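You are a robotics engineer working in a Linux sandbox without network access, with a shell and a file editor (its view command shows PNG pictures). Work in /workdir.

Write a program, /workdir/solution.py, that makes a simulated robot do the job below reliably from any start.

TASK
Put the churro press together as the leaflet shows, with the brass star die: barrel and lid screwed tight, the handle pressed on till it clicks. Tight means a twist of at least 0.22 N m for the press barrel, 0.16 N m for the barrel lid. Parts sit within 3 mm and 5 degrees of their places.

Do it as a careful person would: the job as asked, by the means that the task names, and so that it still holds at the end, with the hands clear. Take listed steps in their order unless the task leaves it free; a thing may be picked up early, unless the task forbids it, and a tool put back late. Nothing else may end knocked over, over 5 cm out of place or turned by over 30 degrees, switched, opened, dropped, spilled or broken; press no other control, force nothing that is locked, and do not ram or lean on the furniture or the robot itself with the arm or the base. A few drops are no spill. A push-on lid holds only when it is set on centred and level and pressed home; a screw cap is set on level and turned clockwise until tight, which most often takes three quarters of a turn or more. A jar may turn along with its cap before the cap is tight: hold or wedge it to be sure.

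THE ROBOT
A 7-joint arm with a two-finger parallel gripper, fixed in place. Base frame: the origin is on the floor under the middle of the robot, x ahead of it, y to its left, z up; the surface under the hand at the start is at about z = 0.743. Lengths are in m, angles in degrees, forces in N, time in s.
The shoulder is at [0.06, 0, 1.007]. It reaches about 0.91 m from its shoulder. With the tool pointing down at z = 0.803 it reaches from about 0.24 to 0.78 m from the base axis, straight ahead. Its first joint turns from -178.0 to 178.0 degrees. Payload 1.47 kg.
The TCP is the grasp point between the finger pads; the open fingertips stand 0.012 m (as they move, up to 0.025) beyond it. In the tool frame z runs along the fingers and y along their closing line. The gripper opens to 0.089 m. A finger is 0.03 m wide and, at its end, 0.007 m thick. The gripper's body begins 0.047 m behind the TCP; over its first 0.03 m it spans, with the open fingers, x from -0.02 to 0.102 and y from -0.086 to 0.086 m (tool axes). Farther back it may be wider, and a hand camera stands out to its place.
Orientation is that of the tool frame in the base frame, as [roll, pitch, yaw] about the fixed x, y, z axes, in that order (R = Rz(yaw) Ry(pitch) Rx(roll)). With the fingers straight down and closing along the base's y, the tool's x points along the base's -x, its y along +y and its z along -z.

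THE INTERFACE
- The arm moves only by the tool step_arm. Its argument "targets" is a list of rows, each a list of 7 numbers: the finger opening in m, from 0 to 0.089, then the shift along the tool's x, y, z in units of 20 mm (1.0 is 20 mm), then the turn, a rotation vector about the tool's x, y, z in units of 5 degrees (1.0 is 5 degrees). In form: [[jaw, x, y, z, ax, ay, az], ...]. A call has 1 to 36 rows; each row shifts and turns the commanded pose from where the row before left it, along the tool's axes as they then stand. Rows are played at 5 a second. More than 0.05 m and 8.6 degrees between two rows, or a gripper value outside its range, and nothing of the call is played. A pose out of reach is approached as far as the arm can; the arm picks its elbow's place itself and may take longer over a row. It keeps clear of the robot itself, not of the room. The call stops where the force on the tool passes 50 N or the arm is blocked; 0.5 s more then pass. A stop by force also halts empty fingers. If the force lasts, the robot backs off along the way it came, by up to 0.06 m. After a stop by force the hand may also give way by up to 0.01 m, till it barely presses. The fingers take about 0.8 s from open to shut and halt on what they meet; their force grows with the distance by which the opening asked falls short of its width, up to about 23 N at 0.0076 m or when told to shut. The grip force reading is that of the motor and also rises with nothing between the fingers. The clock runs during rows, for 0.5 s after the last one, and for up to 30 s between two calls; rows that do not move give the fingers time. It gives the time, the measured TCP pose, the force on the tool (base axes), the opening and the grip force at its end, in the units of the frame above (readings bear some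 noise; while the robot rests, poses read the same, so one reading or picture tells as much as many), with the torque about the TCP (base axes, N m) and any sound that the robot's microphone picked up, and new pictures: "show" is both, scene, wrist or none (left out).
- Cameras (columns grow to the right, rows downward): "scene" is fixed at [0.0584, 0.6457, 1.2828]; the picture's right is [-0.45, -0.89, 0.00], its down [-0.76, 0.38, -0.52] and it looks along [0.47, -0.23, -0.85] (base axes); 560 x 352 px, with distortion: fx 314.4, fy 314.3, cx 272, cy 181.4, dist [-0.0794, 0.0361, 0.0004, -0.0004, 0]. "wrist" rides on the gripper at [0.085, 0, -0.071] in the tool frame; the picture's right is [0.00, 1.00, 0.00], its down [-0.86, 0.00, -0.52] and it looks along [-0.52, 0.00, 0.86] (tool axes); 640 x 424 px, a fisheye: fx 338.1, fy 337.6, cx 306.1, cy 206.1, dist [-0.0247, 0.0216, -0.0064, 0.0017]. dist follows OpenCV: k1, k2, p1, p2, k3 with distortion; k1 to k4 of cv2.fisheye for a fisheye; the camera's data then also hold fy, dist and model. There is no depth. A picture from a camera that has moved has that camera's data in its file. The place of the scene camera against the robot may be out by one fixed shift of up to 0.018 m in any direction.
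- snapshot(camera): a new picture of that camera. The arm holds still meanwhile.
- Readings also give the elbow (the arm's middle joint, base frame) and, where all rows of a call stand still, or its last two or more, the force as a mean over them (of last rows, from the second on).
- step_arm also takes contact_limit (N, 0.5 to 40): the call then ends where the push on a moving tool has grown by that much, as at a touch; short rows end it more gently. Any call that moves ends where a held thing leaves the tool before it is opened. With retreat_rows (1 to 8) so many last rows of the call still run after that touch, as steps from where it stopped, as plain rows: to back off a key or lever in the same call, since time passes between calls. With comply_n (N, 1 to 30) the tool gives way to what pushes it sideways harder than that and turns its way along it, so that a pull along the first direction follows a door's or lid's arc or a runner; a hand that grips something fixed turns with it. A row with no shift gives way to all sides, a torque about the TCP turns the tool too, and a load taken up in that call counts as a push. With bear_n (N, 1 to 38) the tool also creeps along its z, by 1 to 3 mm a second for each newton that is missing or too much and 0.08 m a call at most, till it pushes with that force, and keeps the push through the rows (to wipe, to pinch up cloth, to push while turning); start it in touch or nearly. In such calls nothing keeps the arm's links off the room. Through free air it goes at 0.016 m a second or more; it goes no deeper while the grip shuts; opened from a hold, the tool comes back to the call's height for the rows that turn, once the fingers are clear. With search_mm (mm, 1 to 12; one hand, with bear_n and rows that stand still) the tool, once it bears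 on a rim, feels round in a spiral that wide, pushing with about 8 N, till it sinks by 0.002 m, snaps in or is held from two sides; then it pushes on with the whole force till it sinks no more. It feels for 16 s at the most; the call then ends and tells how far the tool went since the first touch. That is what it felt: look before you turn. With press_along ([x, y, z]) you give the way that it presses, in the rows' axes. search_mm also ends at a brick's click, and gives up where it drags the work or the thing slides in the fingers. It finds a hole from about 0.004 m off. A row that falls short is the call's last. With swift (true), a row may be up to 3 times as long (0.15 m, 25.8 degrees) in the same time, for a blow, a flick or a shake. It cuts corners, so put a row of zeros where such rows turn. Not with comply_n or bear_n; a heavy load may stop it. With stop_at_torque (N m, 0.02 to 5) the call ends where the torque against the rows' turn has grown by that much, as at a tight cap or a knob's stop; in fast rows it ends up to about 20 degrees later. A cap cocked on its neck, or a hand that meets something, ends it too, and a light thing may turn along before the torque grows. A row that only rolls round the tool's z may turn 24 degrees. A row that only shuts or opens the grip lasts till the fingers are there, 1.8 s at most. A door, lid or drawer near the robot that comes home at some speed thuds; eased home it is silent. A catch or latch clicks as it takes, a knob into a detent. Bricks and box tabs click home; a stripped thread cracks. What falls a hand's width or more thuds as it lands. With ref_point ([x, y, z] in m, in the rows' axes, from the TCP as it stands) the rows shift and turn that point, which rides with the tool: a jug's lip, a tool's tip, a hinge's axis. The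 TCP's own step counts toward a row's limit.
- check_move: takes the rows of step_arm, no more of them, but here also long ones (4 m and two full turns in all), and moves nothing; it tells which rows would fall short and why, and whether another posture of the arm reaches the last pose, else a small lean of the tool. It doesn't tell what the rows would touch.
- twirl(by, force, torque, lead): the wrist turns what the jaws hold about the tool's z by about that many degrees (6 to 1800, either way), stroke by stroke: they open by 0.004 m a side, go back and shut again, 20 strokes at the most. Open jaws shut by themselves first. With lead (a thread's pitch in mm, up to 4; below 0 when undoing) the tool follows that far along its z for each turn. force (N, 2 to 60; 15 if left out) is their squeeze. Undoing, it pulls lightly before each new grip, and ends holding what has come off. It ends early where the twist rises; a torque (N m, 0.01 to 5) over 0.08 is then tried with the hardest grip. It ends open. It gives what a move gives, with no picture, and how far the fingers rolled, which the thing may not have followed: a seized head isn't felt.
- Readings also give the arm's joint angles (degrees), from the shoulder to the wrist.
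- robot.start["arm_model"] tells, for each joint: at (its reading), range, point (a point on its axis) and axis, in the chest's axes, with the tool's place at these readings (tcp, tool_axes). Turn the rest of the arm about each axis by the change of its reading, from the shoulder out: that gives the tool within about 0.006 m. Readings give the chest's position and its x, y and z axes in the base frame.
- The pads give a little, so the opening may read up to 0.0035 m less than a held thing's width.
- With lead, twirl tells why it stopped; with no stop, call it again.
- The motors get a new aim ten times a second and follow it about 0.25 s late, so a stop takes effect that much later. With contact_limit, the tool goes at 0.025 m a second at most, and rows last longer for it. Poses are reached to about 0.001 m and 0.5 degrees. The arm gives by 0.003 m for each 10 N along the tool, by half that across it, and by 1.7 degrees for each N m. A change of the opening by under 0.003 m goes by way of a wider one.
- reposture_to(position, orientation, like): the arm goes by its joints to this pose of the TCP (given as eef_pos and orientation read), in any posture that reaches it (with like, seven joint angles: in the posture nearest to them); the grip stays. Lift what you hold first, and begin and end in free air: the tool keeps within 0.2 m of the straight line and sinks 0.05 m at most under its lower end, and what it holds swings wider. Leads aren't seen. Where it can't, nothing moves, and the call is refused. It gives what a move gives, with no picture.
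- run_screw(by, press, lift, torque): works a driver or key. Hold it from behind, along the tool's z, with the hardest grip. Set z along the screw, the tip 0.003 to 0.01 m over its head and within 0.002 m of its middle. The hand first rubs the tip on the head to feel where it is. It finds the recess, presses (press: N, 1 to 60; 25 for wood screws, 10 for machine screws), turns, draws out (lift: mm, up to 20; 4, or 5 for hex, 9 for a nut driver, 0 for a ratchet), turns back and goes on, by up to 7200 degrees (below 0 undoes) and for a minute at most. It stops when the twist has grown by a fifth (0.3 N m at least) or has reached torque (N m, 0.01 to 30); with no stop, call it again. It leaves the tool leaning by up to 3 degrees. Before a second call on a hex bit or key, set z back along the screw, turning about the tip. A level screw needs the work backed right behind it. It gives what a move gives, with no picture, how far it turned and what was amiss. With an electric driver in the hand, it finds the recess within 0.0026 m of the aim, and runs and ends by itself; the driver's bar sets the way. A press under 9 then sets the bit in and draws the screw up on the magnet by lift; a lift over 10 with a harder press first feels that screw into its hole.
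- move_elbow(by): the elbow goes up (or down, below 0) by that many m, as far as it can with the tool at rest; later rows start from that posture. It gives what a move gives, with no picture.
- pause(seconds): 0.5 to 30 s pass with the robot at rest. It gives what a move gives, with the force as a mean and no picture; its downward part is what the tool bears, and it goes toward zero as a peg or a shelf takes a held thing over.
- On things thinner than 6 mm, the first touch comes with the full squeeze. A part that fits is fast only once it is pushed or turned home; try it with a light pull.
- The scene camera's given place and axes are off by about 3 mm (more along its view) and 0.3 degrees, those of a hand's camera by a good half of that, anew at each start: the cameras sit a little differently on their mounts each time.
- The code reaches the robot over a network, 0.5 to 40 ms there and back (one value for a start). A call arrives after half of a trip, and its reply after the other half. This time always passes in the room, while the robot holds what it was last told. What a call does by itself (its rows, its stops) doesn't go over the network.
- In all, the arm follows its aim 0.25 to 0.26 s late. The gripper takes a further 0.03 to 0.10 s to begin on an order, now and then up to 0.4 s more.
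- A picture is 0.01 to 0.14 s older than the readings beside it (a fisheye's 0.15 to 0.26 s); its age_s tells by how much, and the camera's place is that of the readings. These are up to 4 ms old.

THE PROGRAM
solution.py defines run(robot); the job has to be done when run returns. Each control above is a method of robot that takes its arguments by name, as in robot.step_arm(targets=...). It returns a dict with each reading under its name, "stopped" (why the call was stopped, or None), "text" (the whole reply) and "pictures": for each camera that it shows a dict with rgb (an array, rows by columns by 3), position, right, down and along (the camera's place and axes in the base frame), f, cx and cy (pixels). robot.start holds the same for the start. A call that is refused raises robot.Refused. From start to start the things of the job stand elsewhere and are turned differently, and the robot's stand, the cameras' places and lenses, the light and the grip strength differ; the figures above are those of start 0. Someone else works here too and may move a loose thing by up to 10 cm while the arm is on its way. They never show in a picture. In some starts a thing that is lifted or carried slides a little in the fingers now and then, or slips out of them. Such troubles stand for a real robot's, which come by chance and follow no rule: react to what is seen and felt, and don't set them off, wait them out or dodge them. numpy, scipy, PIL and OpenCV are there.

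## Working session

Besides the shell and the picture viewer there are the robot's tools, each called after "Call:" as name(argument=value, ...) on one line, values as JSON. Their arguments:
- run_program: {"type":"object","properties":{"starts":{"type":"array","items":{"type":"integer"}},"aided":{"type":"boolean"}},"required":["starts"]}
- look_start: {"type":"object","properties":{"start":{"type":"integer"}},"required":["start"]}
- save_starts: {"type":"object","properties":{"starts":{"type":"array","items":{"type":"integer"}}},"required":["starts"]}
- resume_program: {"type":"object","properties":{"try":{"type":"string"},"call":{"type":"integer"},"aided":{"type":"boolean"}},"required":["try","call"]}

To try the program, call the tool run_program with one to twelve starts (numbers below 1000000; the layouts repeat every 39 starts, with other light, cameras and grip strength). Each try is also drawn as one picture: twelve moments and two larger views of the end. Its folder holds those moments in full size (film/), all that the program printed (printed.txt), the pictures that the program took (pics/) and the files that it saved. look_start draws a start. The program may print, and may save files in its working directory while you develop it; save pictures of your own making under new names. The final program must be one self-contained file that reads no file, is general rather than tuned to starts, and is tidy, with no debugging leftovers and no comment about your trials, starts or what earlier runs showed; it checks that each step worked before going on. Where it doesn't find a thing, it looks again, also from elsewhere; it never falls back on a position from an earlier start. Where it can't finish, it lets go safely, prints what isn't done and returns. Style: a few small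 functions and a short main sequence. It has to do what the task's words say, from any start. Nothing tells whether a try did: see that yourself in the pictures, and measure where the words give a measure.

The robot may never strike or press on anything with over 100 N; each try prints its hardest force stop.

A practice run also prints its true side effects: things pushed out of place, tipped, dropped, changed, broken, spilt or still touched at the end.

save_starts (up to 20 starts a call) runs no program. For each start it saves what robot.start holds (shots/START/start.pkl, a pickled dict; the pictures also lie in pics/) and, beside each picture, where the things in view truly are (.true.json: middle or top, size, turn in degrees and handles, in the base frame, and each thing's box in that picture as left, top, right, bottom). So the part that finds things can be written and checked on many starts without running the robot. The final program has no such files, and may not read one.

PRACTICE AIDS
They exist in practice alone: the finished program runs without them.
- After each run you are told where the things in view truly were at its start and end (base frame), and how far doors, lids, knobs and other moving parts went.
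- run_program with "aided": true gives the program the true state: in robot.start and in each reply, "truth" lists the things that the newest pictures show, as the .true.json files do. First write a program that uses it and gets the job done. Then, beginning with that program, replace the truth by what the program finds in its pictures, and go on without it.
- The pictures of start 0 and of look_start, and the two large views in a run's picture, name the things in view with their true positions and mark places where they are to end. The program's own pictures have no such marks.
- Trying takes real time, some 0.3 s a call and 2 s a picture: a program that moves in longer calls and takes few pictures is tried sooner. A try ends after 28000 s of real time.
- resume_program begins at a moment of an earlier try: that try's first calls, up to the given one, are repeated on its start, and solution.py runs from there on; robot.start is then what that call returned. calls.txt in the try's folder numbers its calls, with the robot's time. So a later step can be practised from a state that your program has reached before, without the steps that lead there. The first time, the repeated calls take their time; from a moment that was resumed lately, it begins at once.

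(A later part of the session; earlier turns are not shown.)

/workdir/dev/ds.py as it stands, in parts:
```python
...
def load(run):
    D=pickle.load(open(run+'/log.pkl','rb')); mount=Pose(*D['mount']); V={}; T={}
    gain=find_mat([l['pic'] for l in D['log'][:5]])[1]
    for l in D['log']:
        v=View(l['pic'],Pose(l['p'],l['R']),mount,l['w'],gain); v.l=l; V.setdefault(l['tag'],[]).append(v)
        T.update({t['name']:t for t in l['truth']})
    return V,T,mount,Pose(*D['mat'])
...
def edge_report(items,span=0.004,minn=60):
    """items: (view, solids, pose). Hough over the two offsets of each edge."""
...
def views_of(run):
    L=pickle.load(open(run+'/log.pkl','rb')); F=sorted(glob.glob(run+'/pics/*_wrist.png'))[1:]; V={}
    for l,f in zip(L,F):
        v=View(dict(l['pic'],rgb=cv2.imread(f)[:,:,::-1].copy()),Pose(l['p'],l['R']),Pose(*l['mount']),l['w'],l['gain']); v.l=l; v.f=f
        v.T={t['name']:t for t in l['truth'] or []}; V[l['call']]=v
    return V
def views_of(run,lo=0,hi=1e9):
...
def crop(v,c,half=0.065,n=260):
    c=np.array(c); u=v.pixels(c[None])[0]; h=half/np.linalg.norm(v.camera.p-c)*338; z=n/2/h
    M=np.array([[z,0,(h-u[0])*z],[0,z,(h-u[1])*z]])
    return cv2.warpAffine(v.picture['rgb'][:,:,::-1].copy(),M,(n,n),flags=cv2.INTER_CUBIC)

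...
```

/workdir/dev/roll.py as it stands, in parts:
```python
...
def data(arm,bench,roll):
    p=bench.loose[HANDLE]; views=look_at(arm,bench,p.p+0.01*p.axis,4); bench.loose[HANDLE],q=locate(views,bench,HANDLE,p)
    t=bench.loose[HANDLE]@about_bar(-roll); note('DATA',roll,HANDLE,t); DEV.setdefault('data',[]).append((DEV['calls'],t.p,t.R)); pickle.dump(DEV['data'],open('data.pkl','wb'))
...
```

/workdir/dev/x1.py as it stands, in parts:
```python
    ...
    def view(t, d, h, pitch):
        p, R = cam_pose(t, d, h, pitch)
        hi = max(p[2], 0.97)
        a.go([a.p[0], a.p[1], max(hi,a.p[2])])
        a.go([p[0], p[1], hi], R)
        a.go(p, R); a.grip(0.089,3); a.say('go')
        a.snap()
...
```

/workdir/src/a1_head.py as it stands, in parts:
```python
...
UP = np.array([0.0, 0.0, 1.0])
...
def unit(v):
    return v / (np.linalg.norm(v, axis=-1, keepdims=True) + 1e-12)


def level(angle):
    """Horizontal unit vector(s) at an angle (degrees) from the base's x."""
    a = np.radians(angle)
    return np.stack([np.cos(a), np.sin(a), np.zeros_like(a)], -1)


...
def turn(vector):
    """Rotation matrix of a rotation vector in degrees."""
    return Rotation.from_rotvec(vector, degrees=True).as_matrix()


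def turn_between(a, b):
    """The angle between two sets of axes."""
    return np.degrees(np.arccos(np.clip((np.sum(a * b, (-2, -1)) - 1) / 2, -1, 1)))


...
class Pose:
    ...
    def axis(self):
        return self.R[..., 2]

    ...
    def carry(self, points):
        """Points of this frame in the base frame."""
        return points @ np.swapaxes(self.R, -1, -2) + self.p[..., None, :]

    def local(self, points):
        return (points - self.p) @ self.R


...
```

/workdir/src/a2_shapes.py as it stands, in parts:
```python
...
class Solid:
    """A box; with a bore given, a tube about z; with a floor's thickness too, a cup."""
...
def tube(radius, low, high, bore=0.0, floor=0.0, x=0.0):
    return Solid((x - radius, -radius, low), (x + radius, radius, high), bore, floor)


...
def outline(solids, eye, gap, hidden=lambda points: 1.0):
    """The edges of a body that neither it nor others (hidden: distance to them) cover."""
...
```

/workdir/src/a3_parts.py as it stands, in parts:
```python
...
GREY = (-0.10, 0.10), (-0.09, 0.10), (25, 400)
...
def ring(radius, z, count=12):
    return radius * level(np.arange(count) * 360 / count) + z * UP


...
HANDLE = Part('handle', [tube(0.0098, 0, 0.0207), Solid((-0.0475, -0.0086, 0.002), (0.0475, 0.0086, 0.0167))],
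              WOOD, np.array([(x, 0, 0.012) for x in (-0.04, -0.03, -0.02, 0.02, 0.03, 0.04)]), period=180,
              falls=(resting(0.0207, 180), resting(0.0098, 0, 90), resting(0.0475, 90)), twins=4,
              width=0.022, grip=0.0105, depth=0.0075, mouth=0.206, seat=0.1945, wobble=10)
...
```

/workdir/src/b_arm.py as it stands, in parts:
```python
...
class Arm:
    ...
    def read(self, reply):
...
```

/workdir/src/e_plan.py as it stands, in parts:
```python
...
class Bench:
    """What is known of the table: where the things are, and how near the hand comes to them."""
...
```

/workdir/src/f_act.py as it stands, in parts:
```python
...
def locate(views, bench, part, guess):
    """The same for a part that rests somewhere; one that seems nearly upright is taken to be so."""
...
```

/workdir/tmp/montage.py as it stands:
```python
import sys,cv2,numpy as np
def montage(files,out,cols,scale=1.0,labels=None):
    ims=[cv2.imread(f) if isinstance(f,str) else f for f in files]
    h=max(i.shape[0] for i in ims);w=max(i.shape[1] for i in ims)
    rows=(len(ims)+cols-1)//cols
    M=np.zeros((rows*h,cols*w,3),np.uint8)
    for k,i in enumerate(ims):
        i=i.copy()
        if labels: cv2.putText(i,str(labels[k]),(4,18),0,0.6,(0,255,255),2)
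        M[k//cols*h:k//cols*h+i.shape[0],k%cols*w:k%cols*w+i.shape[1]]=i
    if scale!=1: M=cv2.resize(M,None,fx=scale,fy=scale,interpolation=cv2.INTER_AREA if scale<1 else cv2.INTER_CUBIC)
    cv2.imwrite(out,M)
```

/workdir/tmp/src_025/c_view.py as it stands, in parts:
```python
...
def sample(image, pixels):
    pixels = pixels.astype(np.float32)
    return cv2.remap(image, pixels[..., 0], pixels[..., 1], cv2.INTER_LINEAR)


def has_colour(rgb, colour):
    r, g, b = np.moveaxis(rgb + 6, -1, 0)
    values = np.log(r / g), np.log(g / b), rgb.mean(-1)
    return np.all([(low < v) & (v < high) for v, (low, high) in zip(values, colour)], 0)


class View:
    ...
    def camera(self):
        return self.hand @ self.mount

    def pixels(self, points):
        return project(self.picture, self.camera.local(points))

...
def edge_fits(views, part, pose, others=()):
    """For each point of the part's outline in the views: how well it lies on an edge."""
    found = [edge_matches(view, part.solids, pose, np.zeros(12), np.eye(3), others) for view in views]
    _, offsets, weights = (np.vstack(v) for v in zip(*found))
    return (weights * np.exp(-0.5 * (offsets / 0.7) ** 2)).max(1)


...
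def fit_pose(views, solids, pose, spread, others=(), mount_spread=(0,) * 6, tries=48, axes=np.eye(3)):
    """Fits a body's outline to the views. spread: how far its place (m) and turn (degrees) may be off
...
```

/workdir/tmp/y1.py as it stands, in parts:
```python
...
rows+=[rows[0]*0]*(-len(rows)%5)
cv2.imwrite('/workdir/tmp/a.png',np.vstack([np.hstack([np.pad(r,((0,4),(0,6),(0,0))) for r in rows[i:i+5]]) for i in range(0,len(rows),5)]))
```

View /workdir/tmp/z1.png

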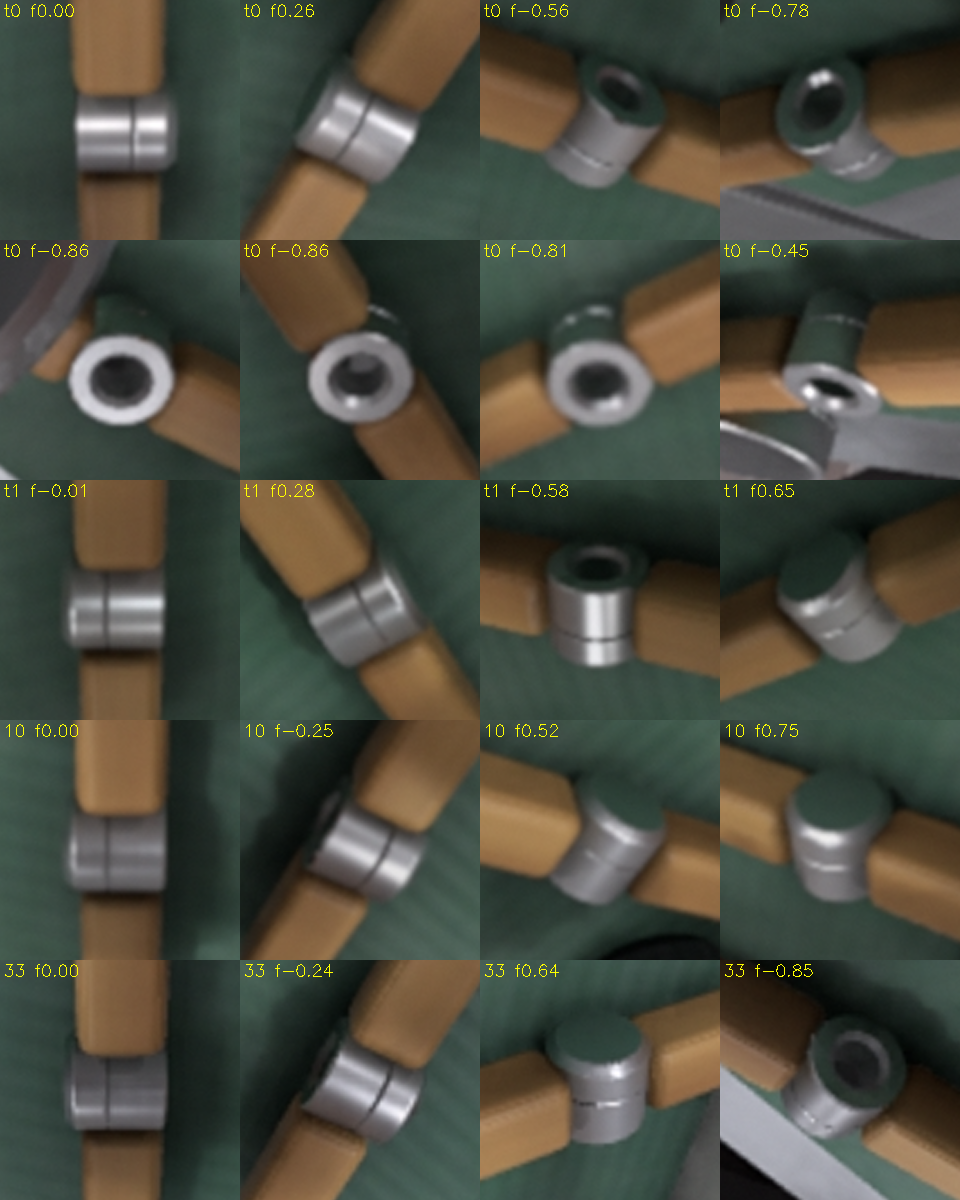

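```bash
cd /workdir && grep -n 'twin\|located handle' runs/026_start27/notes.txt | head -40 | cut -c1-150; cat > tmp/z2.py <<'E'
exec(open('/workdir/dev/ds.py').read())
# dataset: (name, views, pose)
DS=[]
for run in sorted(glob.glob('/workdir/runs/028_*')):
    D=pickle.load(open(run+'/data.pkl','rb')); V=views_of(run)
    for call,p,R in D:
        vs=[v for c,v in V.items() if c<=call][-4:]
        DS.append((run[-11:],[v.l['call'] for v in vs],run,p,R,'end' if abs(R[2,0])>0.5 else 'side' if abs(R[2,2])<0.5 else 'down'))
for run,c,k,t in pickle.load(open('/workdir/tmp/roll.pkl','rb')):
    vs=list(views_of(run,c[0],c[-1]).values()); T=vs[-1].T['wooden handle']
    if T['tilt']<10: DS.append((run[-11:],c,run,np.array(T['centre'])-0.0103*UP,turn(T['yaw']*UP),'up'))
pickle.dump(DS,open('/workdir/tmp/hds.pkl','wb'))
from collections import Counter; print(Counter(d[-1] for d in DS))
E
python tmp/z2.py
```

```text
133:677 953s located handle 0.4829 [0.3903 0.2869 0.7426 t0.0 y67.1] err(0.3 -0.1 0.1) T t0 y67.0
135:683 959s located handle 0.4768 [0.3902 0.2868 0.7427 t0.0 y67.2] err(0.2 -0.2 0.2) T t0 y67.0
144:727 1025s located handle 0.4809 [0.3727 0.2922 0.7443 t0.0 y57.5] err(0.7 -1.8 0.8) T t90 y58.0
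145:727 1025s twin handle 87.66 [0.3727 0.2922 0.7443 t0.0 y57.5] err(0.7 -1.8 0.8) T t90 y58.0
146:727 1025s twin handle 30.48 [0.3643 0.2974 0.7558 t93.8 y57.7] err(1.1 -2.2 1.1) T t90 y58.0
147:727 1025s twin handle 29.49 [0.3726 0.2927 0.7633 t177.0 y57.5] err(0.8 -1.8 -1.2) T t90 y58.0
148:727 1025s twin handle 50.06 [0.3801 0.2875 0.7546 t86.2 y57.7] err(-0.7 -0.9 1.3) T t90 y58.0
150:733 1036s located handle 0.4705 [0.3726 0.2922 0.7446 t0.0 y57.8] err(0.6 -1.8 1.1) T t90 y58.0
152:755 1059s located handle 0.4659 [0.3727 0.2925 0.7439 t0.0 y57.6] err(0.7 -1.5 0.4) T t90 y58.0
153:755 1059s twin handle 104.7 [0.3727 0.2925 0.7439 t0.0 y57.6] err(0.7 -1.5 0.4) T t90 y58.0
154:755 1059s twin handle 40.06 [0.3657 0.2968 0.7530 t92.8 y57.8] err(2.6 -2.8 -1.5) T t90 y58.0
155:755 1059s twin handle 38.85 [0.3731 0.2924 0.7630 t177.0 y57.8] err(0.6 -1.5 -1.5) T t90 y58.0
156:755 1059s twin handle 56.66 [0.3815 0.2868 0.7523 t87.5 y57.7] err(0.6 -1.6 -1.3) T t90 y58.0
158:761 1072s located handle 0.4391 [0.3730 0.2926 0.7442 t0.0 y57.8] err(1.0 -1.4 0.7) T t90 y58.0
192:893 1304s located handle 0.4736 [0.2124 0.4316 0.7450 t0.0 y150.6] err(1.4 0.6 1.5) T t90 y150.0
193:893 1304s twin handle 94.27 [0.2124 0.4316 0.7450 t0.0 y150.6] err(1.4 0.6 1.5) T t90 y150.0
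194:893 1304s twin handle 68.17 [0.2070 0.4232 0.7517 t85.0 y149.8] err(1.2 1.2 -1.4) T t90 y150.0
195:893 1304s twin handle 45.42 [0.2115 0.4316 0.7638 t176.2 y149.9] err(1.2 0.9 -0.7) T t90 y150.0
196:893 1304s twin handle 71.95 [0.2168 0.4398 0.7538 t84.1 y149.8] err(0.5 -0.2 0.9) T t90 y150.0
198:899 1313s located handle 0.4811 [0.2125 0.4316 0.7452 t0.0 y150.1] err(1.5 0.6 1.7) T t90 y150.0
232:1025 1532s located handle 0.5159 [0.2081 0.4316 0.7452 t0.0 y149.9] err(1.1 1.6 1.7) T t90 y150.0
233:1025 1532s twin handle 90.75 [0.2081 0.4316 0.7452 t0.0 y149.9] err(1.1 1.6 1.7) T t90 y150.0
234:1025 1532s twin handle 64.88 [0.2027 0.4231 0.7518 t85.1 y149.8] err(1.0 2.1 -1.3) T t90 y150.0
235:1025 1532s twin handle 47.57 [0.2080 0.4312 0.7637 t176.0 y149.8] err(0.9 1.9 -0.8) T t90 y150.0
236:1025 1532s twin handle 69.07 [0.2127 0.4396 0.7539 t83.8 y149.8] err(0.5 0.5 1.0) T t90 y150.0
238:1032 1543s located handle 0.5062 [0.2081 0.4317 0.7453 t0.0 y149.9] err(1.1 1.7 1.8) T t90 y150.0
248:1080 1615s located handle 0.4358 [0.2222 0.4185 0.7545 t92.9 y128.8] err(-0.6 0.1 -0.0) T t90 y129.0
249:1080 1615s twin handle 58.4 [0.2222 0.4185 0.7545 t92.8 y128.8] err(-0.6 0.1 -0.0) T t90 y129.0
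250:1080 1615s twin handle 31.53 [0.2288 0.4241 0.7637 t175.8 y128.8] err(-1.6 -0.6 -0.8) T t90 y129.0
251:1080 1615s twin handle 78.99 [0.2371 0.4306 0.7518 t82.3 y128.8] err(-2.0 -0.9 -0.7) T t90 y129.0
252:1080 1615s twin handle 84.66 [0.2296 0.4245 0.7446 t0.0 y128.6] err(-1.4 -0.5 1.1) T t90 y129.0
254:1086 1624s located handle 0.3953 [0.2298 0.4243 0.7447 t0.0 y128.9] err(-1.2 -0.7 1.2) T t90 y129.0
Counter({'up': 40, 'end': 12, 'side': 4, 'down': 1})
```

```bash
cd /workdir && cat > tmp/z3.py <<'E'
exec(open('/workdir/dev/ds.py').read())
DS=pickle.load(open('/workdir/tmp/hds.pkl','rb'))
S=[tube(0.011,0,0.012,bore=0.0058),tube(0.011,0.012,0.018),Solid((-0.0475, -0.0086, 0.002), (0.0475, 0.0086, 0.0167))]
items={}; ims=[]
for name,c,run,p,R,kind in DS[:17]+DS[17::5]:
    if kind=='end': continue
    vs=list(views_of(run,c[0],c[-1]).values())
    pose,q=fit_pose(vs,S,Pose(p,R),(0.001,0.001,0.001,3,3,3))
    print(name,kind,round(q,2),(pose.p-p)*1e3,turn_between(pose.R,R).round(1),pose.p[2].round(4))
    items.setdefault(kind,[]).extend((v,S,pose) for v in vs)
    if len(ims)<28:
      for v in vs:
        cc=pose.p+0.01*pose.axis; u=v.pixels(cc[None])[0]; n=240; h=0.026/np.linalg.norm(v.camera.p-cc)*338; z=n/2/h
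        im=crop(v,cc,0.026,n); P,_=outline(S,pose.local(v.camera.p),0.0025)
        for q in (v.pixels(pose.carry(P))-u+h)*z: cv2.circle(im,(int(q[0]*16),int(q[1]*16)),16,(255,255,0),-1,cv2.LINE_AA,4)
        ims.append(im)
for k,it in items.items(): print(k); edge_report(it,minn=20)
cv2.imwrite('/workdir/tmp/a.png',np.vstack([np.hstack(ims[i:i+4]) for i in range(0,28,4)]))
E
python tmp/z3.py
```

```text
/028_start0 side 0.31 [ 0.4075  0.648  -0.0774] 3.1 0.7545
/028_start0 down 0.43 [ 0.191  -0.1081 -0.9294] 0.1 0.765
/028_start1 side 0.29 [-1.035   0.4087 -0.5451] 3.0 0.7538
028_start10 side 0.34 [-0.151  -0.5044  0.4165] 5.2 0.7551
028_start33 side 0.37 [ 0.0089 -0.3874  0.3753] 6.9 0.7554
/027_start0 up 0.41 [0.0949 0.2185 0.4131] 1.5 0.7431
/027_start1 up 0.39 [-0.2124 -0.1085  0.6698] 1.5 0.7434
027_start10 up 0.42 [-0.2205  0.4423  0.2216] 0.4 0.7429
027_start19 up 0.44 [ 0.4273 -0.1066  0.6662] 1.9 0.7434
027_start28 up 0.47 [-0.131  -0.0386  0.7108] 1.3 0.7434
027_start33 up 0.43 [-0.308   0.372   0.0739] 0.6 0.7428
/027_start5 up 0.49 [0.357  0.1433 0.5796] 1.0 0.7433
/027_start7 up 0.47 [ 0.4063  0.3565 -0.4325] 2.5 0.7423
side
   0 ring 0.0058 0.0 n 149 now 0.22 | out +1.2 up -0.4 -> 0.35 | out only +1.2 -> 0.31
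   0 ring 0.011 0.0 n 324 now 0.30 | out -0.4 up +0.0 -> 0.33 | out only -0.4 -> 0.33
   0 ring 0.011 0.012 n 112 now 0.20 | out -0.6 up +0.0 -> 0.22 | out only -0.6 -> 0.22
   0 side 0.011 0 n 24 now 0.33 | out -0.2 up +0.0 -> 0.35 | out only -0.2 -> 0.35
   1 ring 0.011 0.012 n 112 now 0.20 | out -0.6 up +0.0 -> 0.22 | out only -0.6 -> 0.22
   1 ring 0.011 0.018 n 280 now 0.15 | out +0.6 up +0.8 -> 0.23 | out only +1.0 -> 0.17
   2 x 0.0475 0.002 n 110 now 0.20 | out +0.6 up +2.0 -> 0.24 | out only -0.2 -> 0.20
   2 x 0.0475 0.0167 n 90 now 0.35 | out +0.2 up +0.0 -> 0.36 | out only +0.2 -> 0.36
   2 y 0.0086 0.002 n 443 now 0.25 | out -2.4 up -1.8 -> 0.34 | out only +0.0 -> 0.25
   2 y 0.0086 0.0167 n 434 now 0.37 | out -1.6 up +1.0 -> 0.39 | out only +0.0 -> 0.37
down
   0 ring 0.0058 0.0 n 72 now 0.23 | out +0.6 up +0.2 -> 0.50 | out only +0.6 -> 0.50
   0 ring 0.011 0.0 n 116 now 0.35 | out +0.0 up +1.0 -> 0.55 | out only -0.4 -> 0.40
   0 ring 0.011 0.012 n 27 now 0.15 | out +0.2 up +1.6 -> 0.42 | out only +1.2 -> 0.25
   1 ring 0.011 0.012 n 27 now 0.15 | out +0.2 up +1.6 -> 0.42 | out only +1.2 -> 0.25
   1 ring 0.011 0.018 n 28 now 0.15 | out +0.0 up -4.0 -> 0.45 | out only -1.6 -> 0.25
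   2 x 0.0475 0.002 n 30 now 0.46 | out -0.2 up -0.4 -> 0.47 | out only +0.0 -> 0.46
   2 y 0.0086 0.002 n 106 now 0.60 | out +0.0 up +0.0 -> 0.60 | out only +0.0 -> 0.60
   2 y 0.0086 0.0167 n 111 now 0.35 | out +0.2 up -1.0 -> 0.46 | out only -0.2 -> 0.35
up
   0 ring 0.011 0.0 n 235 now 0.27 | out -0.2 up -0.2 -> 0.27 | out only +0.0 -> 0.27
   0 ring 0.011 0.012 n 206 now 0.18 | out +0.4 up -1.4 -> 0.29 | out only +1.0 -> 0.22
   0 side 0.011 0 n 93 now 0.30 | out +0.0 up +0.0 -> 0.30 | out only +0.0 -> 0.30
   1 ring 0.011 0.012 n 206 now 0.18 | out +0.4 up -1.4 -> 0.29 | out only +1.0 -> 0.22
   1 ring 0.011 0.018 n 928 now 0.34 | out -0.2 up +0.4 -> 0.40 | out only -0.2 -> 0.35
   1 side 0.011 0 n 86 now 0.38 | out +0.0 up +0.0 -> 0.38 | out only +0.0 -> 0.38
   2 x 0.0475 0.002 n 132 now 0.31 | out +0.2 up -0.2 -> 0.36 | out only +0.2 -> 0.36
   2 x 0.0475 0.0167 n 252 now 0.52 | out +0.0 up +0.0 -> 0.52 | out only +0.0 -> 0.52
   2 y 0.0086 0.002 n 830 now 0.41 | out +0.0 up +0.2 -> 0.41 | out only +0.0 -> 0.41
   2 y 0.0086 0.0167 n 905 now 0.44 | out +0.2 up -0.8 -> 0.47 | out only -0.2 -> 0.46
```

View /workdir/tmp/a.png

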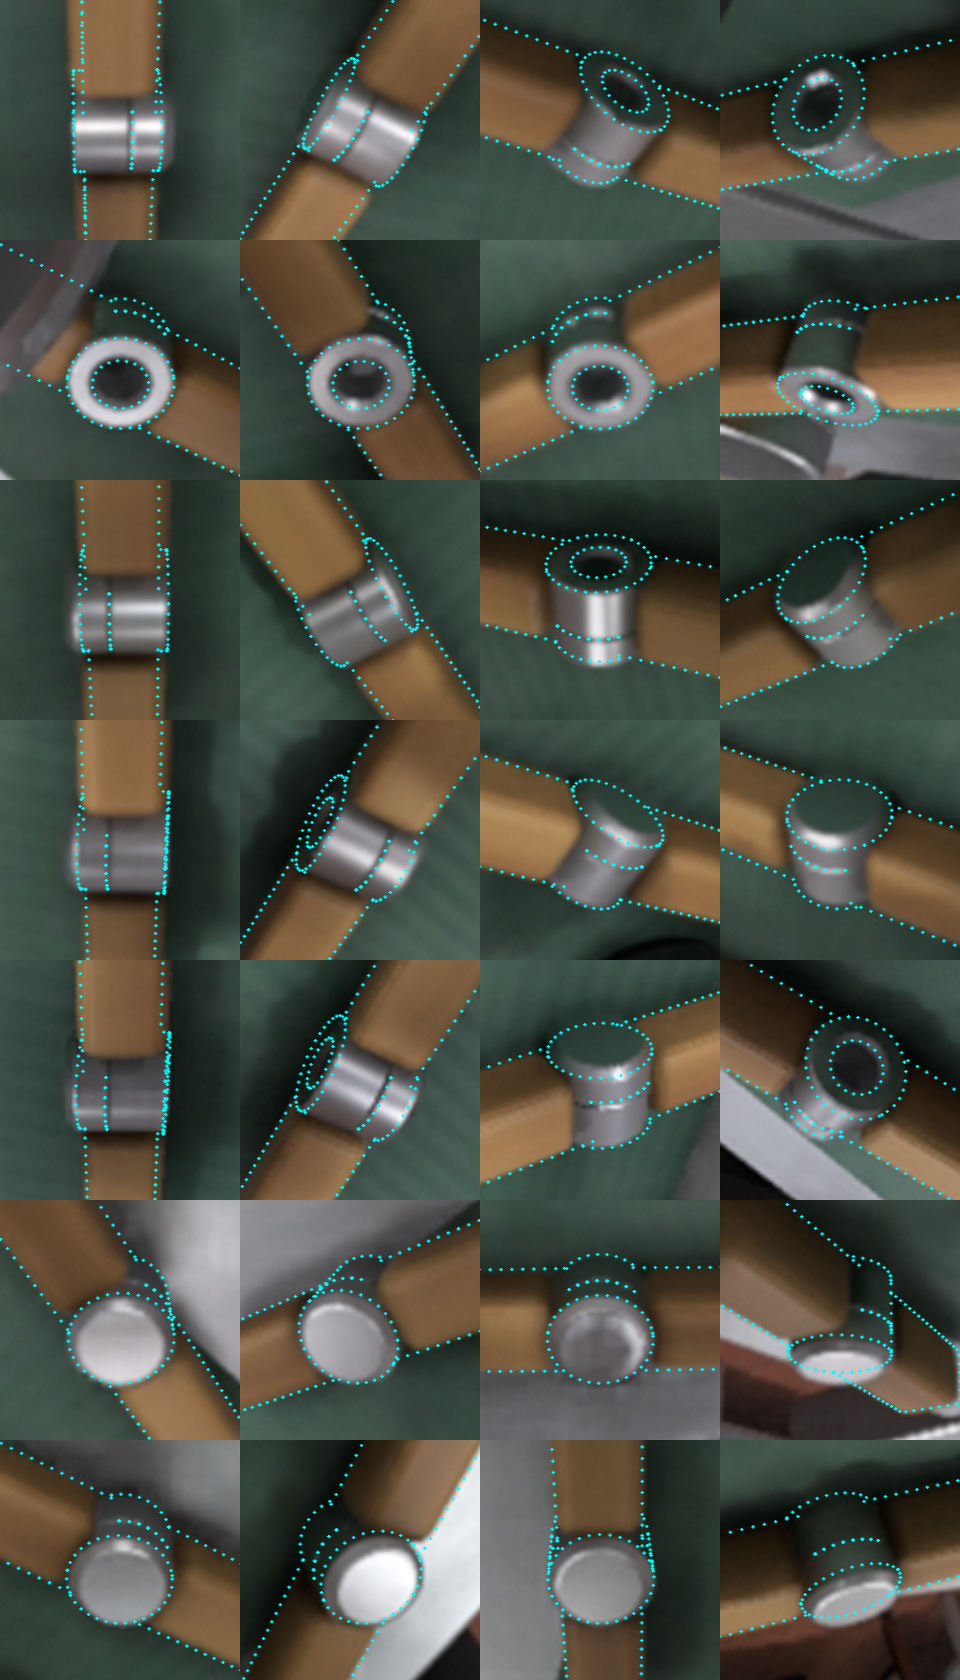

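```bash
cd /workdir && cat dev/sab.py dev/sabcfg.py; cat > tmp/z4.py <<'E'
exec(open('/workdir/dev/ds.py').read())
DS=pickle.load(open('/workdir/tmp/hds.pkl','rb'))
ims=[]
for name,c,run,p,R,kind in DS:
    if kind!='end': continue
    vs=list(views_of(run,c[0],c[-1]).values()); pose=Pose(p,R)
    S=[tube(0.011,0,0.012,bore=0.0064),tube(0.0108,0.012,0.0185),Solid((-0.0475, -0.0086, 0.002), (0.0475, 0.0086, 0.0167))]
    for v in vs:
        cc=pose.p+0.01*pose.axis; u=v.pixels(cc[None])[0]; n=200; h=0.045/np.linalg.norm(v.camera.p-cc)*338; z=n/2/h
        im=crop(v,cc,0.045,n); P,_=outline(S,pose.local(v.camera.p),0.004)
        for q in (v.pixels(pose.carry(P))-u+h)*z: cv2.circle(im,(int(q[0]*16),int(q[1]*16)),12,(255,255,0),-1,cv2.LINE_AA,4)
        ims.append(im)
cv2.imwrite('/workdir/tmp/a.png',np.vstack([np.hstack(ims[i:i+8]) for i in range(0,48,8)]))
E
python tmp/z4.py
```

```text
# ================= dev sabotage: lay parts down before the job, or let go of them in mid-air
import os
START=int(os.getcwd().split('start')[-1]) if 'start' in os.getcwd() else -1
exec(SABCFG)
_draw=draw_nearer; _put=put_on
def draw_nearer(arm,bench):
    todo=SAB.pop(START,[])
    keep=list(TILTS); placings=Bench.placings
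    for name,tilts in todo:
        part=[p for p in PARTS if p.name==name][0]
        for t in tilts:
            note('SABOTAGE',name,t)
            TILTS[:]=[(t,0.0)]+([(165,5.0),(150,10.0)] if t==180 else [])
            Bench.placings=lambda s,p,g,w:(None,np.array([1e3]))
            try:
                try: fetch(arm,bench,part)
                except Trouble as e: note('TROUBLE sab',e)
                free_hand(arm,bench); take_stock(arm,bench,0)
            finally: TILTS[:]=keep; Bench.placings=placings
        bench.lose(part)
    if todo: note('SABOTAGE done'); take_stock(arm,bench,0)
    _draw(arm,bench)
def put_on(arm,bench):
    part,grip=bench.held; todo=DROP.get(START,{}).get(part.name)
    if not todo: return _put(arm,bench)
    height,lean=todo.pop(0); spots,_=bench.free_spots(part)
    goal=Pose(spots[0]+(height+part.grip)*UP,hand_axes(heading(spots[0]-SHOULDER)+20,unit(-UP-np.tan(np.radians(lean))*level(heading(spots[0]-SHOULDER)+30))))
    ok=travel(arm,bench,within_reach(goal)); arm.grip(OPEN); arm.still(5); note('SABOTAGE dropped',part,height,lean,ok)
    raise Trouble('let go')
SABCFG='''
SAB={17:[('barrel',[90,180])], 18:[('drip dish',[90,180])], 20:[('handle',[90,180])]}
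DROP={21:{'seal':[(0.2,30)],'barrel':[(0.15,25)],'handle':[(0.2,40)]},
      22:{'star die':[(0.2,10)],'plunger':[(0.15,10)],'drip dish':[(0.2,45)]},
      23:{'barrel':[(0.2,10)],'lid':[(0.2,45)],'handle':[(0.25,10)]},
      24:{'star die':[(0.12,40)],'lid':[(0.25,20)],'drip dish':[(0.25,30)]},
      25:{'barrel':[(0.1,35)],'plunger':[(0.2,25)],'handle':[(0.12,55)]},
      26:{'lid':[(0.15,55)],'handle':[(0.22,25)],'drip dish':[(0.15,58)]}}
'''
```

View /workdir/tmp/a.png

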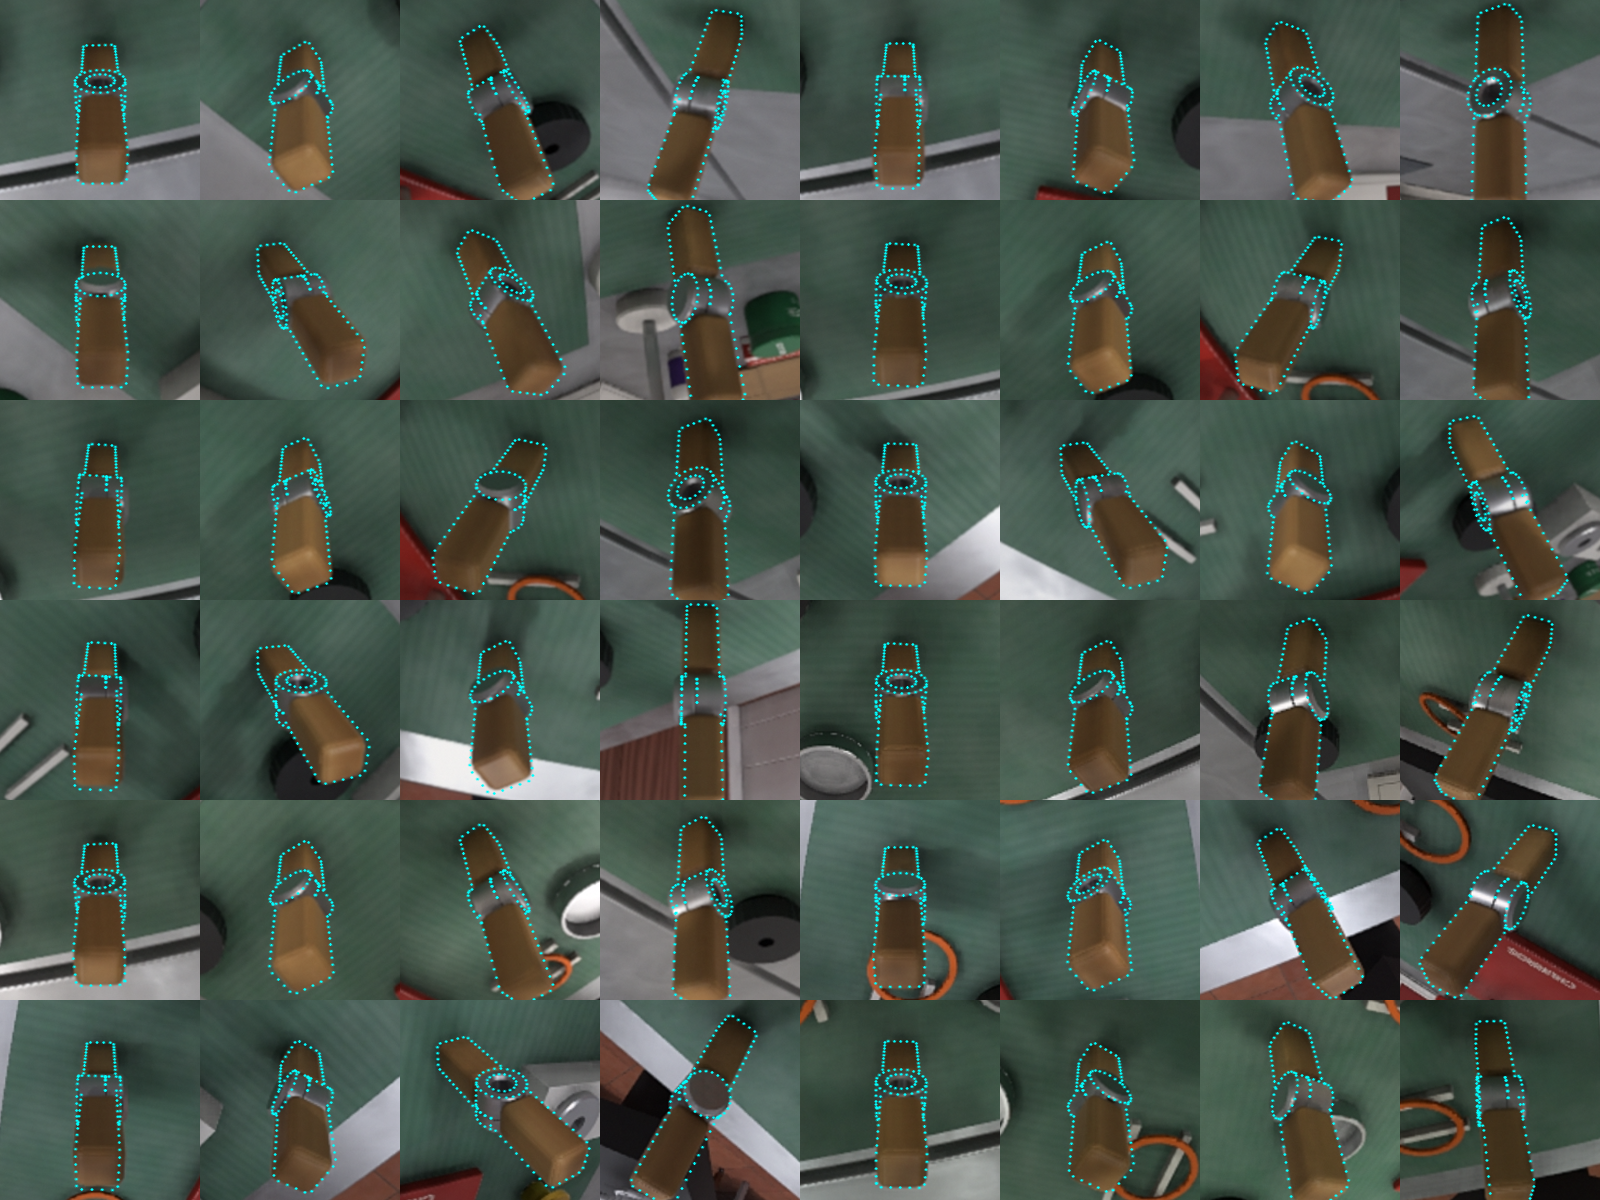

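```bash
cd /workdir && cat > tmp/z5.py <<'E'
exec(open('/workdir/dev/ds.py').read())
DS=pickle.load(open('/workdir/tmp/hds.pkl','rb'))
M={'old':HANDLE.solids,
   'new':[tube(0.0109,0,0.0115,bore=0.0064),tube(0.0109,0.0115,0.0184),Solid((-0.0475, -0.0084, 0.001), (0.0475, 0.0084, 0.0172))],
   'new2':[tube(0.0109,0,0.0184,bore=0.0064),tube(0.0064,0.012,0.0184),tube(0.0087,0.0184,0.0207),Solid((-0.0475, -0.0084, 0.001), (0.0475, 0.0084, 0.0172))],
   'new3':[tube(0.0109,0,0.0115,bore=0.0064),tube(0.0109,0.0115,0.0184),Solid((-0.0475, -0.0086, 0.002), (0.0475, 0.0086, 0.0167))]}
E={k:[] for k in M}; b=Bench(); b.stand=Pose(np.array([5,5,0.]),np.eye(3))
for name,c,run,p,R,kind in DS[17::2]:
    vs=list(views_of(run,c[0],c[-1]).values())[:2]
    for k,S in M.items():
        part=replace(HANDLE,solids=S); pose,q=locate(vs,b,part,Pose(p+[0.001,-0.001,0],turn(2*UP)@R))
        E[k].append([*((pose.p-p)@R*1e3),turn_between(pose.R,R),q])
for k,e in E.items(): e=np.array(e); print(k,e.mean(0).round(2),e.std(0).round(2))
E
time python tmp/z5.py
```

```text
old [ 0.04  0.13 -0.02  0.2   0.52] [0.48 0.35 0.38 0.15 0.04]
new [0.01 0.13 0.11 0.23 0.57] [0.35 0.33 0.36 0.17 0.05]
new2 [-0.04  0.14  0.52  0.22  0.55] [0.36 0.32 0.32 0.12 0.04]
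new3 [-0.    0.15  0.23  0.21  0.58] [0.36 0.32 0.34 0.16 0.05]
real	0m28.613s
user	0m28.318s
sys	0m0.451s
```

```bash
cd /workdir && cat > tmp/z6.py <<'E'
exec(open('/workdir/dev/ds.py').read())
import sys
DS=pickle.load(open('/workdir/tmp/hds.pkl','rb'))
part=replace(HANDLE,solids=[tube(0.0109,0,0.0115,bore=0.0064),tube(0.0109,0.0115,0.0184),Solid((-0.0475, -0.0084, 0.001), (0.0475, 0.0084, 0.0172))])
b=Bench(); b.stand=Pose(np.array([5,5,0.]),np.eye(3))
out=[]; rng=np.random.default_rng(0)
for name,c,run,p,R,kind in (DS[:17]+DS[17::4])[int(sys.argv[1])::2]:
    vs=list(views_of(run,c[0],c[-1]).values()); pose=Pose(p,R)
    if kind=='up': pose=locate(vs,b,part,pose)[0]
    for n in (2,3):
        middle, rolls = part.height / 2 * UP, turn(np.outer(np.arange(0, 360, 90)+rng.normal()*5, [1, 0, 0]))
        tw=[locate(vs[:n], b, part, pose @ Pose(middle - Q @ middle, Q)) for Q in rolls]
        out.append((name,kind,run,c,n,[(t.p,t.R,q,turn_between(t.R,pose.R)) for t,q in tw]))
pickle.dump(out,open('/workdir/tmp/tw%s.pkl'%sys.argv[1],'wb'))
E
(python tmp/z6.py 0 & python tmp/z6.py 1; wait)
cat > tmp/z7.py <<'E'
exec(open('/workdir/dev/ds.py').read())
TW=sorted(pickle.load(open('/workdir/tmp/tw0.pkl','rb'))+pickle.load(open('/workdir/tmp/tw1.pkl','rb')),key=lambda t:(t[4],t[1]))
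part=replace(HANDLE,solids=[tube(0.0109,0,0.0115,bore=0.0064),tube(0.0109,0.0115,0.0184),Solid((-0.0475, -0.0084, 0.001), (0.0475, 0.0084, 0.0172))])
def terms(view,pose):
    sides=level(np.array([50,66,82,98,114,130,230,246,262,278,294,310.]))
    P=np.vstack([np.vstack([0.0109*sides+z*UP for z in (0.002,0.005,0.008,0.011,0.014,0.017)]),ring(0.0087,0,24),ring(0.007,0.0207,16),ring(0.004,0.0207,10),ring(0.001,0.0207,3)])
    N=np.vstack([np.tile(sides,(6,1)),np.tile(-UP,(24,1)),np.tile(UP,(29,1))])
    P,N=pose.carry(P),N@pose.R.T
    sight=unit(view.camera.p-P); f=(sight*N).sum(1); mirror=2*f*N[:,2]-sight[:,2]
    u=view.pixels(P)[None]; rgb=sample(view.rgb,u)[0]; free=sample(view.free,u)[0]>0.9
    grey=has_colour(rgb,(*GREY[:2],(50,400)))
    g=(f.clip(0)*(mirror>0.1)*free*(2*grey-1)).sum()
    fz=-pose.axis@unit(view.camera.p-pose.p)
    z=0 if fz>0 else 0.0207
    inner,outer=(np.median(sample(view.rgb,view.pixels(pose.carry(ring(r,z,12)))[None])[0].mean(-1)) for r in (0.002,0.008))
    h=fz*np.tanh((np.log(outer/inner)-0.2)/0.15)*(abs(fz)>0.3)
    return g,h,np.log(outer/inner)*(abs(fz)>0.3)
for name,kind,run,c,n,tw in TW:
    vs=list(views_of(run,c[0],c[-1]).values())[:n]; row=[]
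    for p,R,q,a in tw:
        pose=Pose(p,R); e=np.sum(edge_fits(vs,part,pose)-0.22); t=np.array([terms(v,pose) for v in vs])
        row.append('%3.0f: e%3.0f g%3.0f h%4.1f'%(a,e,t[:,0].sum(),t[:,1].sum()))
        if len(row)==1: first=t[:,2].round(2)
    print(name[-7:],kind.ljust(4),n,' | '.join(row),first)
E
python tmp/z7.py
```

```text
_start0 down 2   0: e120 g 41 h 1.7 |  92: e 50 g 28 h-0.0 | 180: e 93 g 27 h-1.7 |  88: e 48 g 26 h 0.4 [1.68 1.27]
_start0 end  2   1: e 64 g  0 h 0.3 |  90: e 32 g -0 h 0.0 | 178: e 57 g  0 h 0.3 |  90: e 32 g  1 h 0.3 [0.17 0.02]
_start0 end  2   0: e 30 g 11 h 0.2 |  91: e 30 g  0 h 0.0 | 179: e 29 g 11 h 0.0 |  89: e 26 g  0 h 0.1 [-0.    0.11]
_start0 end  2   3: e 38 g  5 h 0.4 |  81: e 45 g  6 h-0.5 | 177: e 31 g  5 h 0.2 |  99: e 45 g  6 h 0.6 [ 0.03 -0.  ]
start10 end  2   3: e 50 g  6 h 0.7 |  82: e 39 g -4 h 0.5 | 174: e 52 g  6 h 0.5 |  99: e 41 g -4 h-0.5 [0.51 0.09]
start10 end  2   4: e 45 g  6 h-0.4 |  92: e 42 g -4 h 0.5 | 176: e 46 g  6 h 0.5 |  88: e 45 g -4 h-0.0 [-0.   -0.03]
start28 end  2   3: e 67 g  0 h-0.0 |  91: e 38 g  1 h 0.3 | 177: e 54 g  0 h 0.3 |  88: e 38 g -0 h 0.0 [-0.09  0.02]
_start7 end  2   3: e 55 g  0 h-0.2 |  88: e 26 g  1 h 0.0 | 177: e 45 g  0 h 0.7 |  91: e 30 g -0 h 0.3 [-0.11  0.12]
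_start1 end  2   3: e 53 g  0 h 0.1 |  89: e 41 g -4 h 0.2 | 177: e 47 g  0 h 0.3 |  91: e 39 g -6 h 0.0 [0.1  0.05]
_start1 end  2   1: e 43 g 11 h 0.0 |  95: e 35 g  0 h 0.1 | 179: e 43 g 11 h 0.0 |  85: e 33 g  0 h 0.0 [-0. -0.]
start19 end  2   6: e 32 g  0 h 0.2 |  83: e 28 g  4 h 0.0 | 174: e 24 g  0 h 0.2 |  97: e 33 g  4 h 0.0 [0.11 0.01]
start33 end  2   1: e 72 g  0 h 0.6 |  84: e 21 g  2 h 0.0 | 178: e 58 g  0 h 0.1 |  96: e 27 g  2 h 0.3 [0.   0.23]
start33 end  2   3: e 46 g 11 h 0.1 |  82: e 35 g  0 h-0.0 | 170: e 44 g 11 h 0.0 |  99: e 43 g  0 h 0.2 [-0.    0.12]
_start1 side 2   4: e 54 g 47 h 0.3 |  90: e 44 g 39 h 1.7 | 170: e 38 g 43 h-0.4 |  83: e 45 g 26 h-1.6 [0.   0.02]
start33 side 2   6: e 68 g 40 h 0.0 |  90: e 52 g 32 h 1.7 | 176: e 43 g 41 h-0.0 |  90: e 65 g 21 h-1.7 [-0.  0.]
_start0 side 2   0: e 51 g 50 h 0.2 |  90: e 44 g 39 h 1.7 | 179: e 45 g 50 h 0.0 |  91: e 40 g 28 h-1.7 [-0.    0.03]
start10 side 2   2: e 56 g 42 h 0.0 |  90: e 68 g 35 h 1.7 | 178: e 43 g 42 h 0.2 |  90: e 62 g 26 h-1.6 [-0. -0.]
_start0 up   2   0: e 87 g 49 h 1.5 |  88: e 45 g 48 h 0.0 | 178: e 94 g 41 h-1.5 |  92: e 46 g 48 h 0.3 [-0.08  0.05]
start10 up   2   0: e 73 g 49 h 1.2 |  87: e 54 g 49 h-0.4 | 180: e 68 g 40 h-1.1 |  93: e 51 g 47 h 0.4 [-0.02  0.12]
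start28 up   2   0: e100 g 49 h 1.5 |  90: e 48 g 50 h 0.0 | 180: e 91 g 40 h-1.5 |  90: e 49 g 50 h 0.0 [ 0.02 -0.01]
start33 up   2   0: e 96 g 49 h 1.5 |  92: e 61 g 48 h 0.2 | 178: e101 g 41 h-1.4 |  87: e 63 g 48 h 0.0 [-0.03  0.05]
_start7 up   2   0: e 91 g 49 h 1.2 |  91: e 52 g 48 h 0.3 | 178: e 90 g 41 h-1.1 |  89: e 48 g 50 h 0.0 [0.1  0.03]
_start0 up   2   0: e 95 g 47 h 1.6 |  90: e 61 g 48 h 0.0 | 179: e 88 g 40 h-1.4 |  90: e 65 g 45 h 0.6 [-0.02 -0.04]
_start1 up   2   0: e 62 g 47 h 1.3 |  85: e 51 g 47 h-0.4 | 178: e 68 g 38 h-1.2 |  95: e 57 g 45 h 0.4 [0.05 0.04]
start19 up   2   0: e 89 g 48 h 0.2 |  91: e 60 g 45 h 0.0 | 179: e 91 g 40 h-0.8 |  89: e 57 g 46 h 0.0 [-0.03  0.32]
start28 up   2   0: e109 g 48 h 1.0 |  94: e 66 g 49 h 0.0 | 179: e110 g 40 h-1.0 |  86: e 68 g 49 h 0.0 [0.15 0.01]
_start5 up   2   0: e 89 g 48 h 1.0 |  93: e 54 g 45 h 0.0 | 180: e 83 g 40 h-1.1 |  88: e 57 g 49 h 0.3 [0.13 0.08]
_start0 down 3   0: e154 g 60 h 2.5 |  92: e 67 g 44 h 0.5 | 180: e126 g 40 h-2.6 |  88: e 70 g 42 h 0.1 [1.68 1.27 1.5 ]
_start0 end  3   2: e101 g  6 h 0.8 |  87: e 55 g  7 h 0.5 | 178: e 91 g  6 h 0.3 |  94: e 51 g  7 h-0.5 [0.39 0.02 0.  ]
_start0 end  3   1: e 46 g 16 h 0.2 |  91: e 26 g -3 h 0.3 | 180: e 42 g 16 h 0.6 |  89: e 25 g -3 h-0.4 [-0.    0.12  0.23]
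_start0 end  3   1: e 53 g 11 h 0.8 |  81: e 40 g  6 h-0.2 | 180: e 44 g 11 h 0.5 |  99: e 37 g  6 h 0.4 [0.03 0.   0.54]
start10 end  3   5: e 56 g  6 h 0.6 |  81: e 37 g  4 h 0.3 | 174: e 58 g  6 h 0.3 |  98: e 38 g  2 h-0.5 [0.27 0.   0.04]
start10 end  3   4: e 53 g  6 h-0.0 |  92: e 45 g  2 h 0.5 | 176: e 48 g  6 h 0.3 |  88: e 53 g  2 h 0.3 [-0.   -0.1   0.03]
start28 end  3   4: e 92 g  6 h 0.1 |  95: e 48 g  5 h-0.5 | 177: e 79 g  6 h 0.3 |  85: e 50 g  5 h 0.6 [0.06 0.02 0.  ]
_start7 end  3   4: e 75 g  5 h 0.5 |  87: e 21 g  6 h 0.6 | 177: e 65 g  5 h 0.5 |  94: e 23 g  6 h-0.3 [0.16 0.13 0.01]
_start1 end  3   0: e 59 g  6 h 0.5 |  94: e 49 g  2 h-0.6 | 179: e 55 g  6 h 0.3 |  86: e 37 g  4 h 0.3 [0.24 0.07 0.  ]
_start1 end  3   2: e 40 g 11 h 0.5 |  94: e 45 g  6 h 0.1 | 178: e 51 g  9 h-0.2 |  86: e 38 g  6 h 0.1 [-0.   -0.    0.02]
start19 end  3   2: e 73 g  5 h 0.5 |  84: e 46 g 11 h 0.1 | 179: e 47 g  5 h 0.1 |  97: e 47 g  6 h-0.6 [0.03 0.03 0.  ]
start33 end  3   2: e 98 g  6 h 0.2 |  92: e 55 g  2 h 0.5 | 178: e 77 g  6 h 0.1 |  88: e 53 g  2 h-0.3 [0.01 0.06 0.  ]
start33 end  3   4: e 68 g 15 h 0.7 |  81: e 60 g  6 h 0.2 | 173: e 49 g 15 h 0.7 |  99: e 65 g  6 h-0.2 [-0.    0.12  0.63]
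_start1 side 3   2: e 67 g 68 h 0.8 |  90: e 43 g 50 h 2.4 | 170: e 55 g 57 h 0.1 |  81: e 65 g 26 h-2.4 [-0.    0.01  0.69]
start33 side 3   2: e 80 g 59 h 0.6 |  90: e 49 g 38 h 2.1 | 179: e 62 g 59 h-0.2 |  90: e 65 g 28 h-2.3 [ 0.   -0.    0.02]
_start0 side 3   1: e 66 g 67 h 0.5 |  90: e 31 g 54 h 2.4 | 179: e 56 g 67 h 0.6 |  90: e 51 g 36 h-2.4 [-0.   0.   0.6]
start10 side 3  10: e 81 g 64 h 0.1 |  90: e 70 g 49 h 2.3 | 170: e 68 g 64 h-0.6 |  99: e 66 g 33 h-2.3 [-0.   -0.1  -0.01]
_start0 up   3   0: e106 g 69 h 2.2 |  88: e 56 g 66 h 0.6 | 178: e106 g 57 h-2.1 |  92: e 49 g 66 h-0.3 [-0.08  0.05 -0.  ]
start10 up   3   0: e106 g 73 h 1.9 |  90: e 64 g 69 h-0.1 | 179: e 99 g 60 h-1.8 |  89: e 69 g 71 h 0.1 [-0.03  0.12  0.03]
start28 up   3   0: e 97 g 66 h 2.1 |  90: e 44 g 64 h 0.7 | 180: e 97 g 55 h-2.0 |  90: e 41 g 66 h-0.7 [ 0.01 -0.02 -0.01]
start33 up   3   0: e119 g 69 h 2.1 |  92: e 72 g 66 h-0.4 | 178: e115 g 57 h-2.0 |  88: e 76 g 66 h 0.6 [-0.03  0.06  0.02]
_start7 up   3   0: e107 g 68 h 1.7 |  85: e 44 g 66 h-0.2 | 177: e104 g 56 h-1.7 |  95: e 44 g 61 h 0.3 [ 0.13  0.04 -0.02]
_start0 up   3   0: e114 g 72 h 1.3 |  90: e 71 g 67 h 0.3 | 178: e103 g 60 h-1.3 |  90: e 72 g 68 h 0.1 [-0.01 -0.05  0.24]
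_start1 up   3   0: e 84 g 70 h 2.0 |  95: e 28 g 66 h-0.2 | 178: e 79 g 58 h-1.9 |  86: e 28 g 67 h-0.0 [ 0.03  0.06 -0.  ]
start19 up   3   0: e109 g 70 h 1.0 |  95: e 58 g 69 h 0.6 | 179: e110 g 58 h-1.6 |  85: e 58 g 69 h-0.3 [-0.03  0.31 -0.1 ]
start28 up   3   0: e122 g 67 h 1.6 |  95: e 85 g 67 h 0.7 | 179: e128 g 56 h-1.6 |  85: e 81 g 67 h-0.6 [ 0.15  0.01 -0.01]
_start5 up   3   0: e107 g 67 h 1.6 |  92: e 62 g 62 h 0.7 | 180: e103 g 56 h-1.6 |  88: e 61 g 67 h-0.4 [ 0.13  0.08 -0.01]
```

```bash
cd /workdir && cat > tmp/z8.py <<'E'
exec(open('/workdir/dev/ds.py').read())
ims=[]
for run,lo,hi in (('028_start28',110,126),('028_start1',240,256),('028_start33',240,253)):
    V=views_of(run,lo,hi); print(run,[(c,v.T['wooden handle']['centre'],v.T['wooden handle']['tilt']) for c,v in V.items()])
    ims.append(np.hstack([v.picture['rgb'][:,:,::-1] for v in list(V.values())[-2:]]))
cv2.imwrite('/workdir/tmp/a.png',np.vstack(ims))
E
python tmp/z8.py
```

```text
028_start28 [(112, [0.509, 0.275, 0.791], 90), (118, [0.509, 0.275, 0.791], 90), (125, [0.509, 0.272, 0.791], 90)]
028_start1 [(241, [0.576, 0.333, 0.791], 90), (247, [0.576, 0.333, 0.791], 90), (255, [0.576, 0.333, 0.791], 90)]
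028_start33 [(240, [0.231, 0.478, 0.791], 90), (245, [0.231, 0.478, 0.791], 90), (252, [0.201, 0.418, 0.753], 3)]
```

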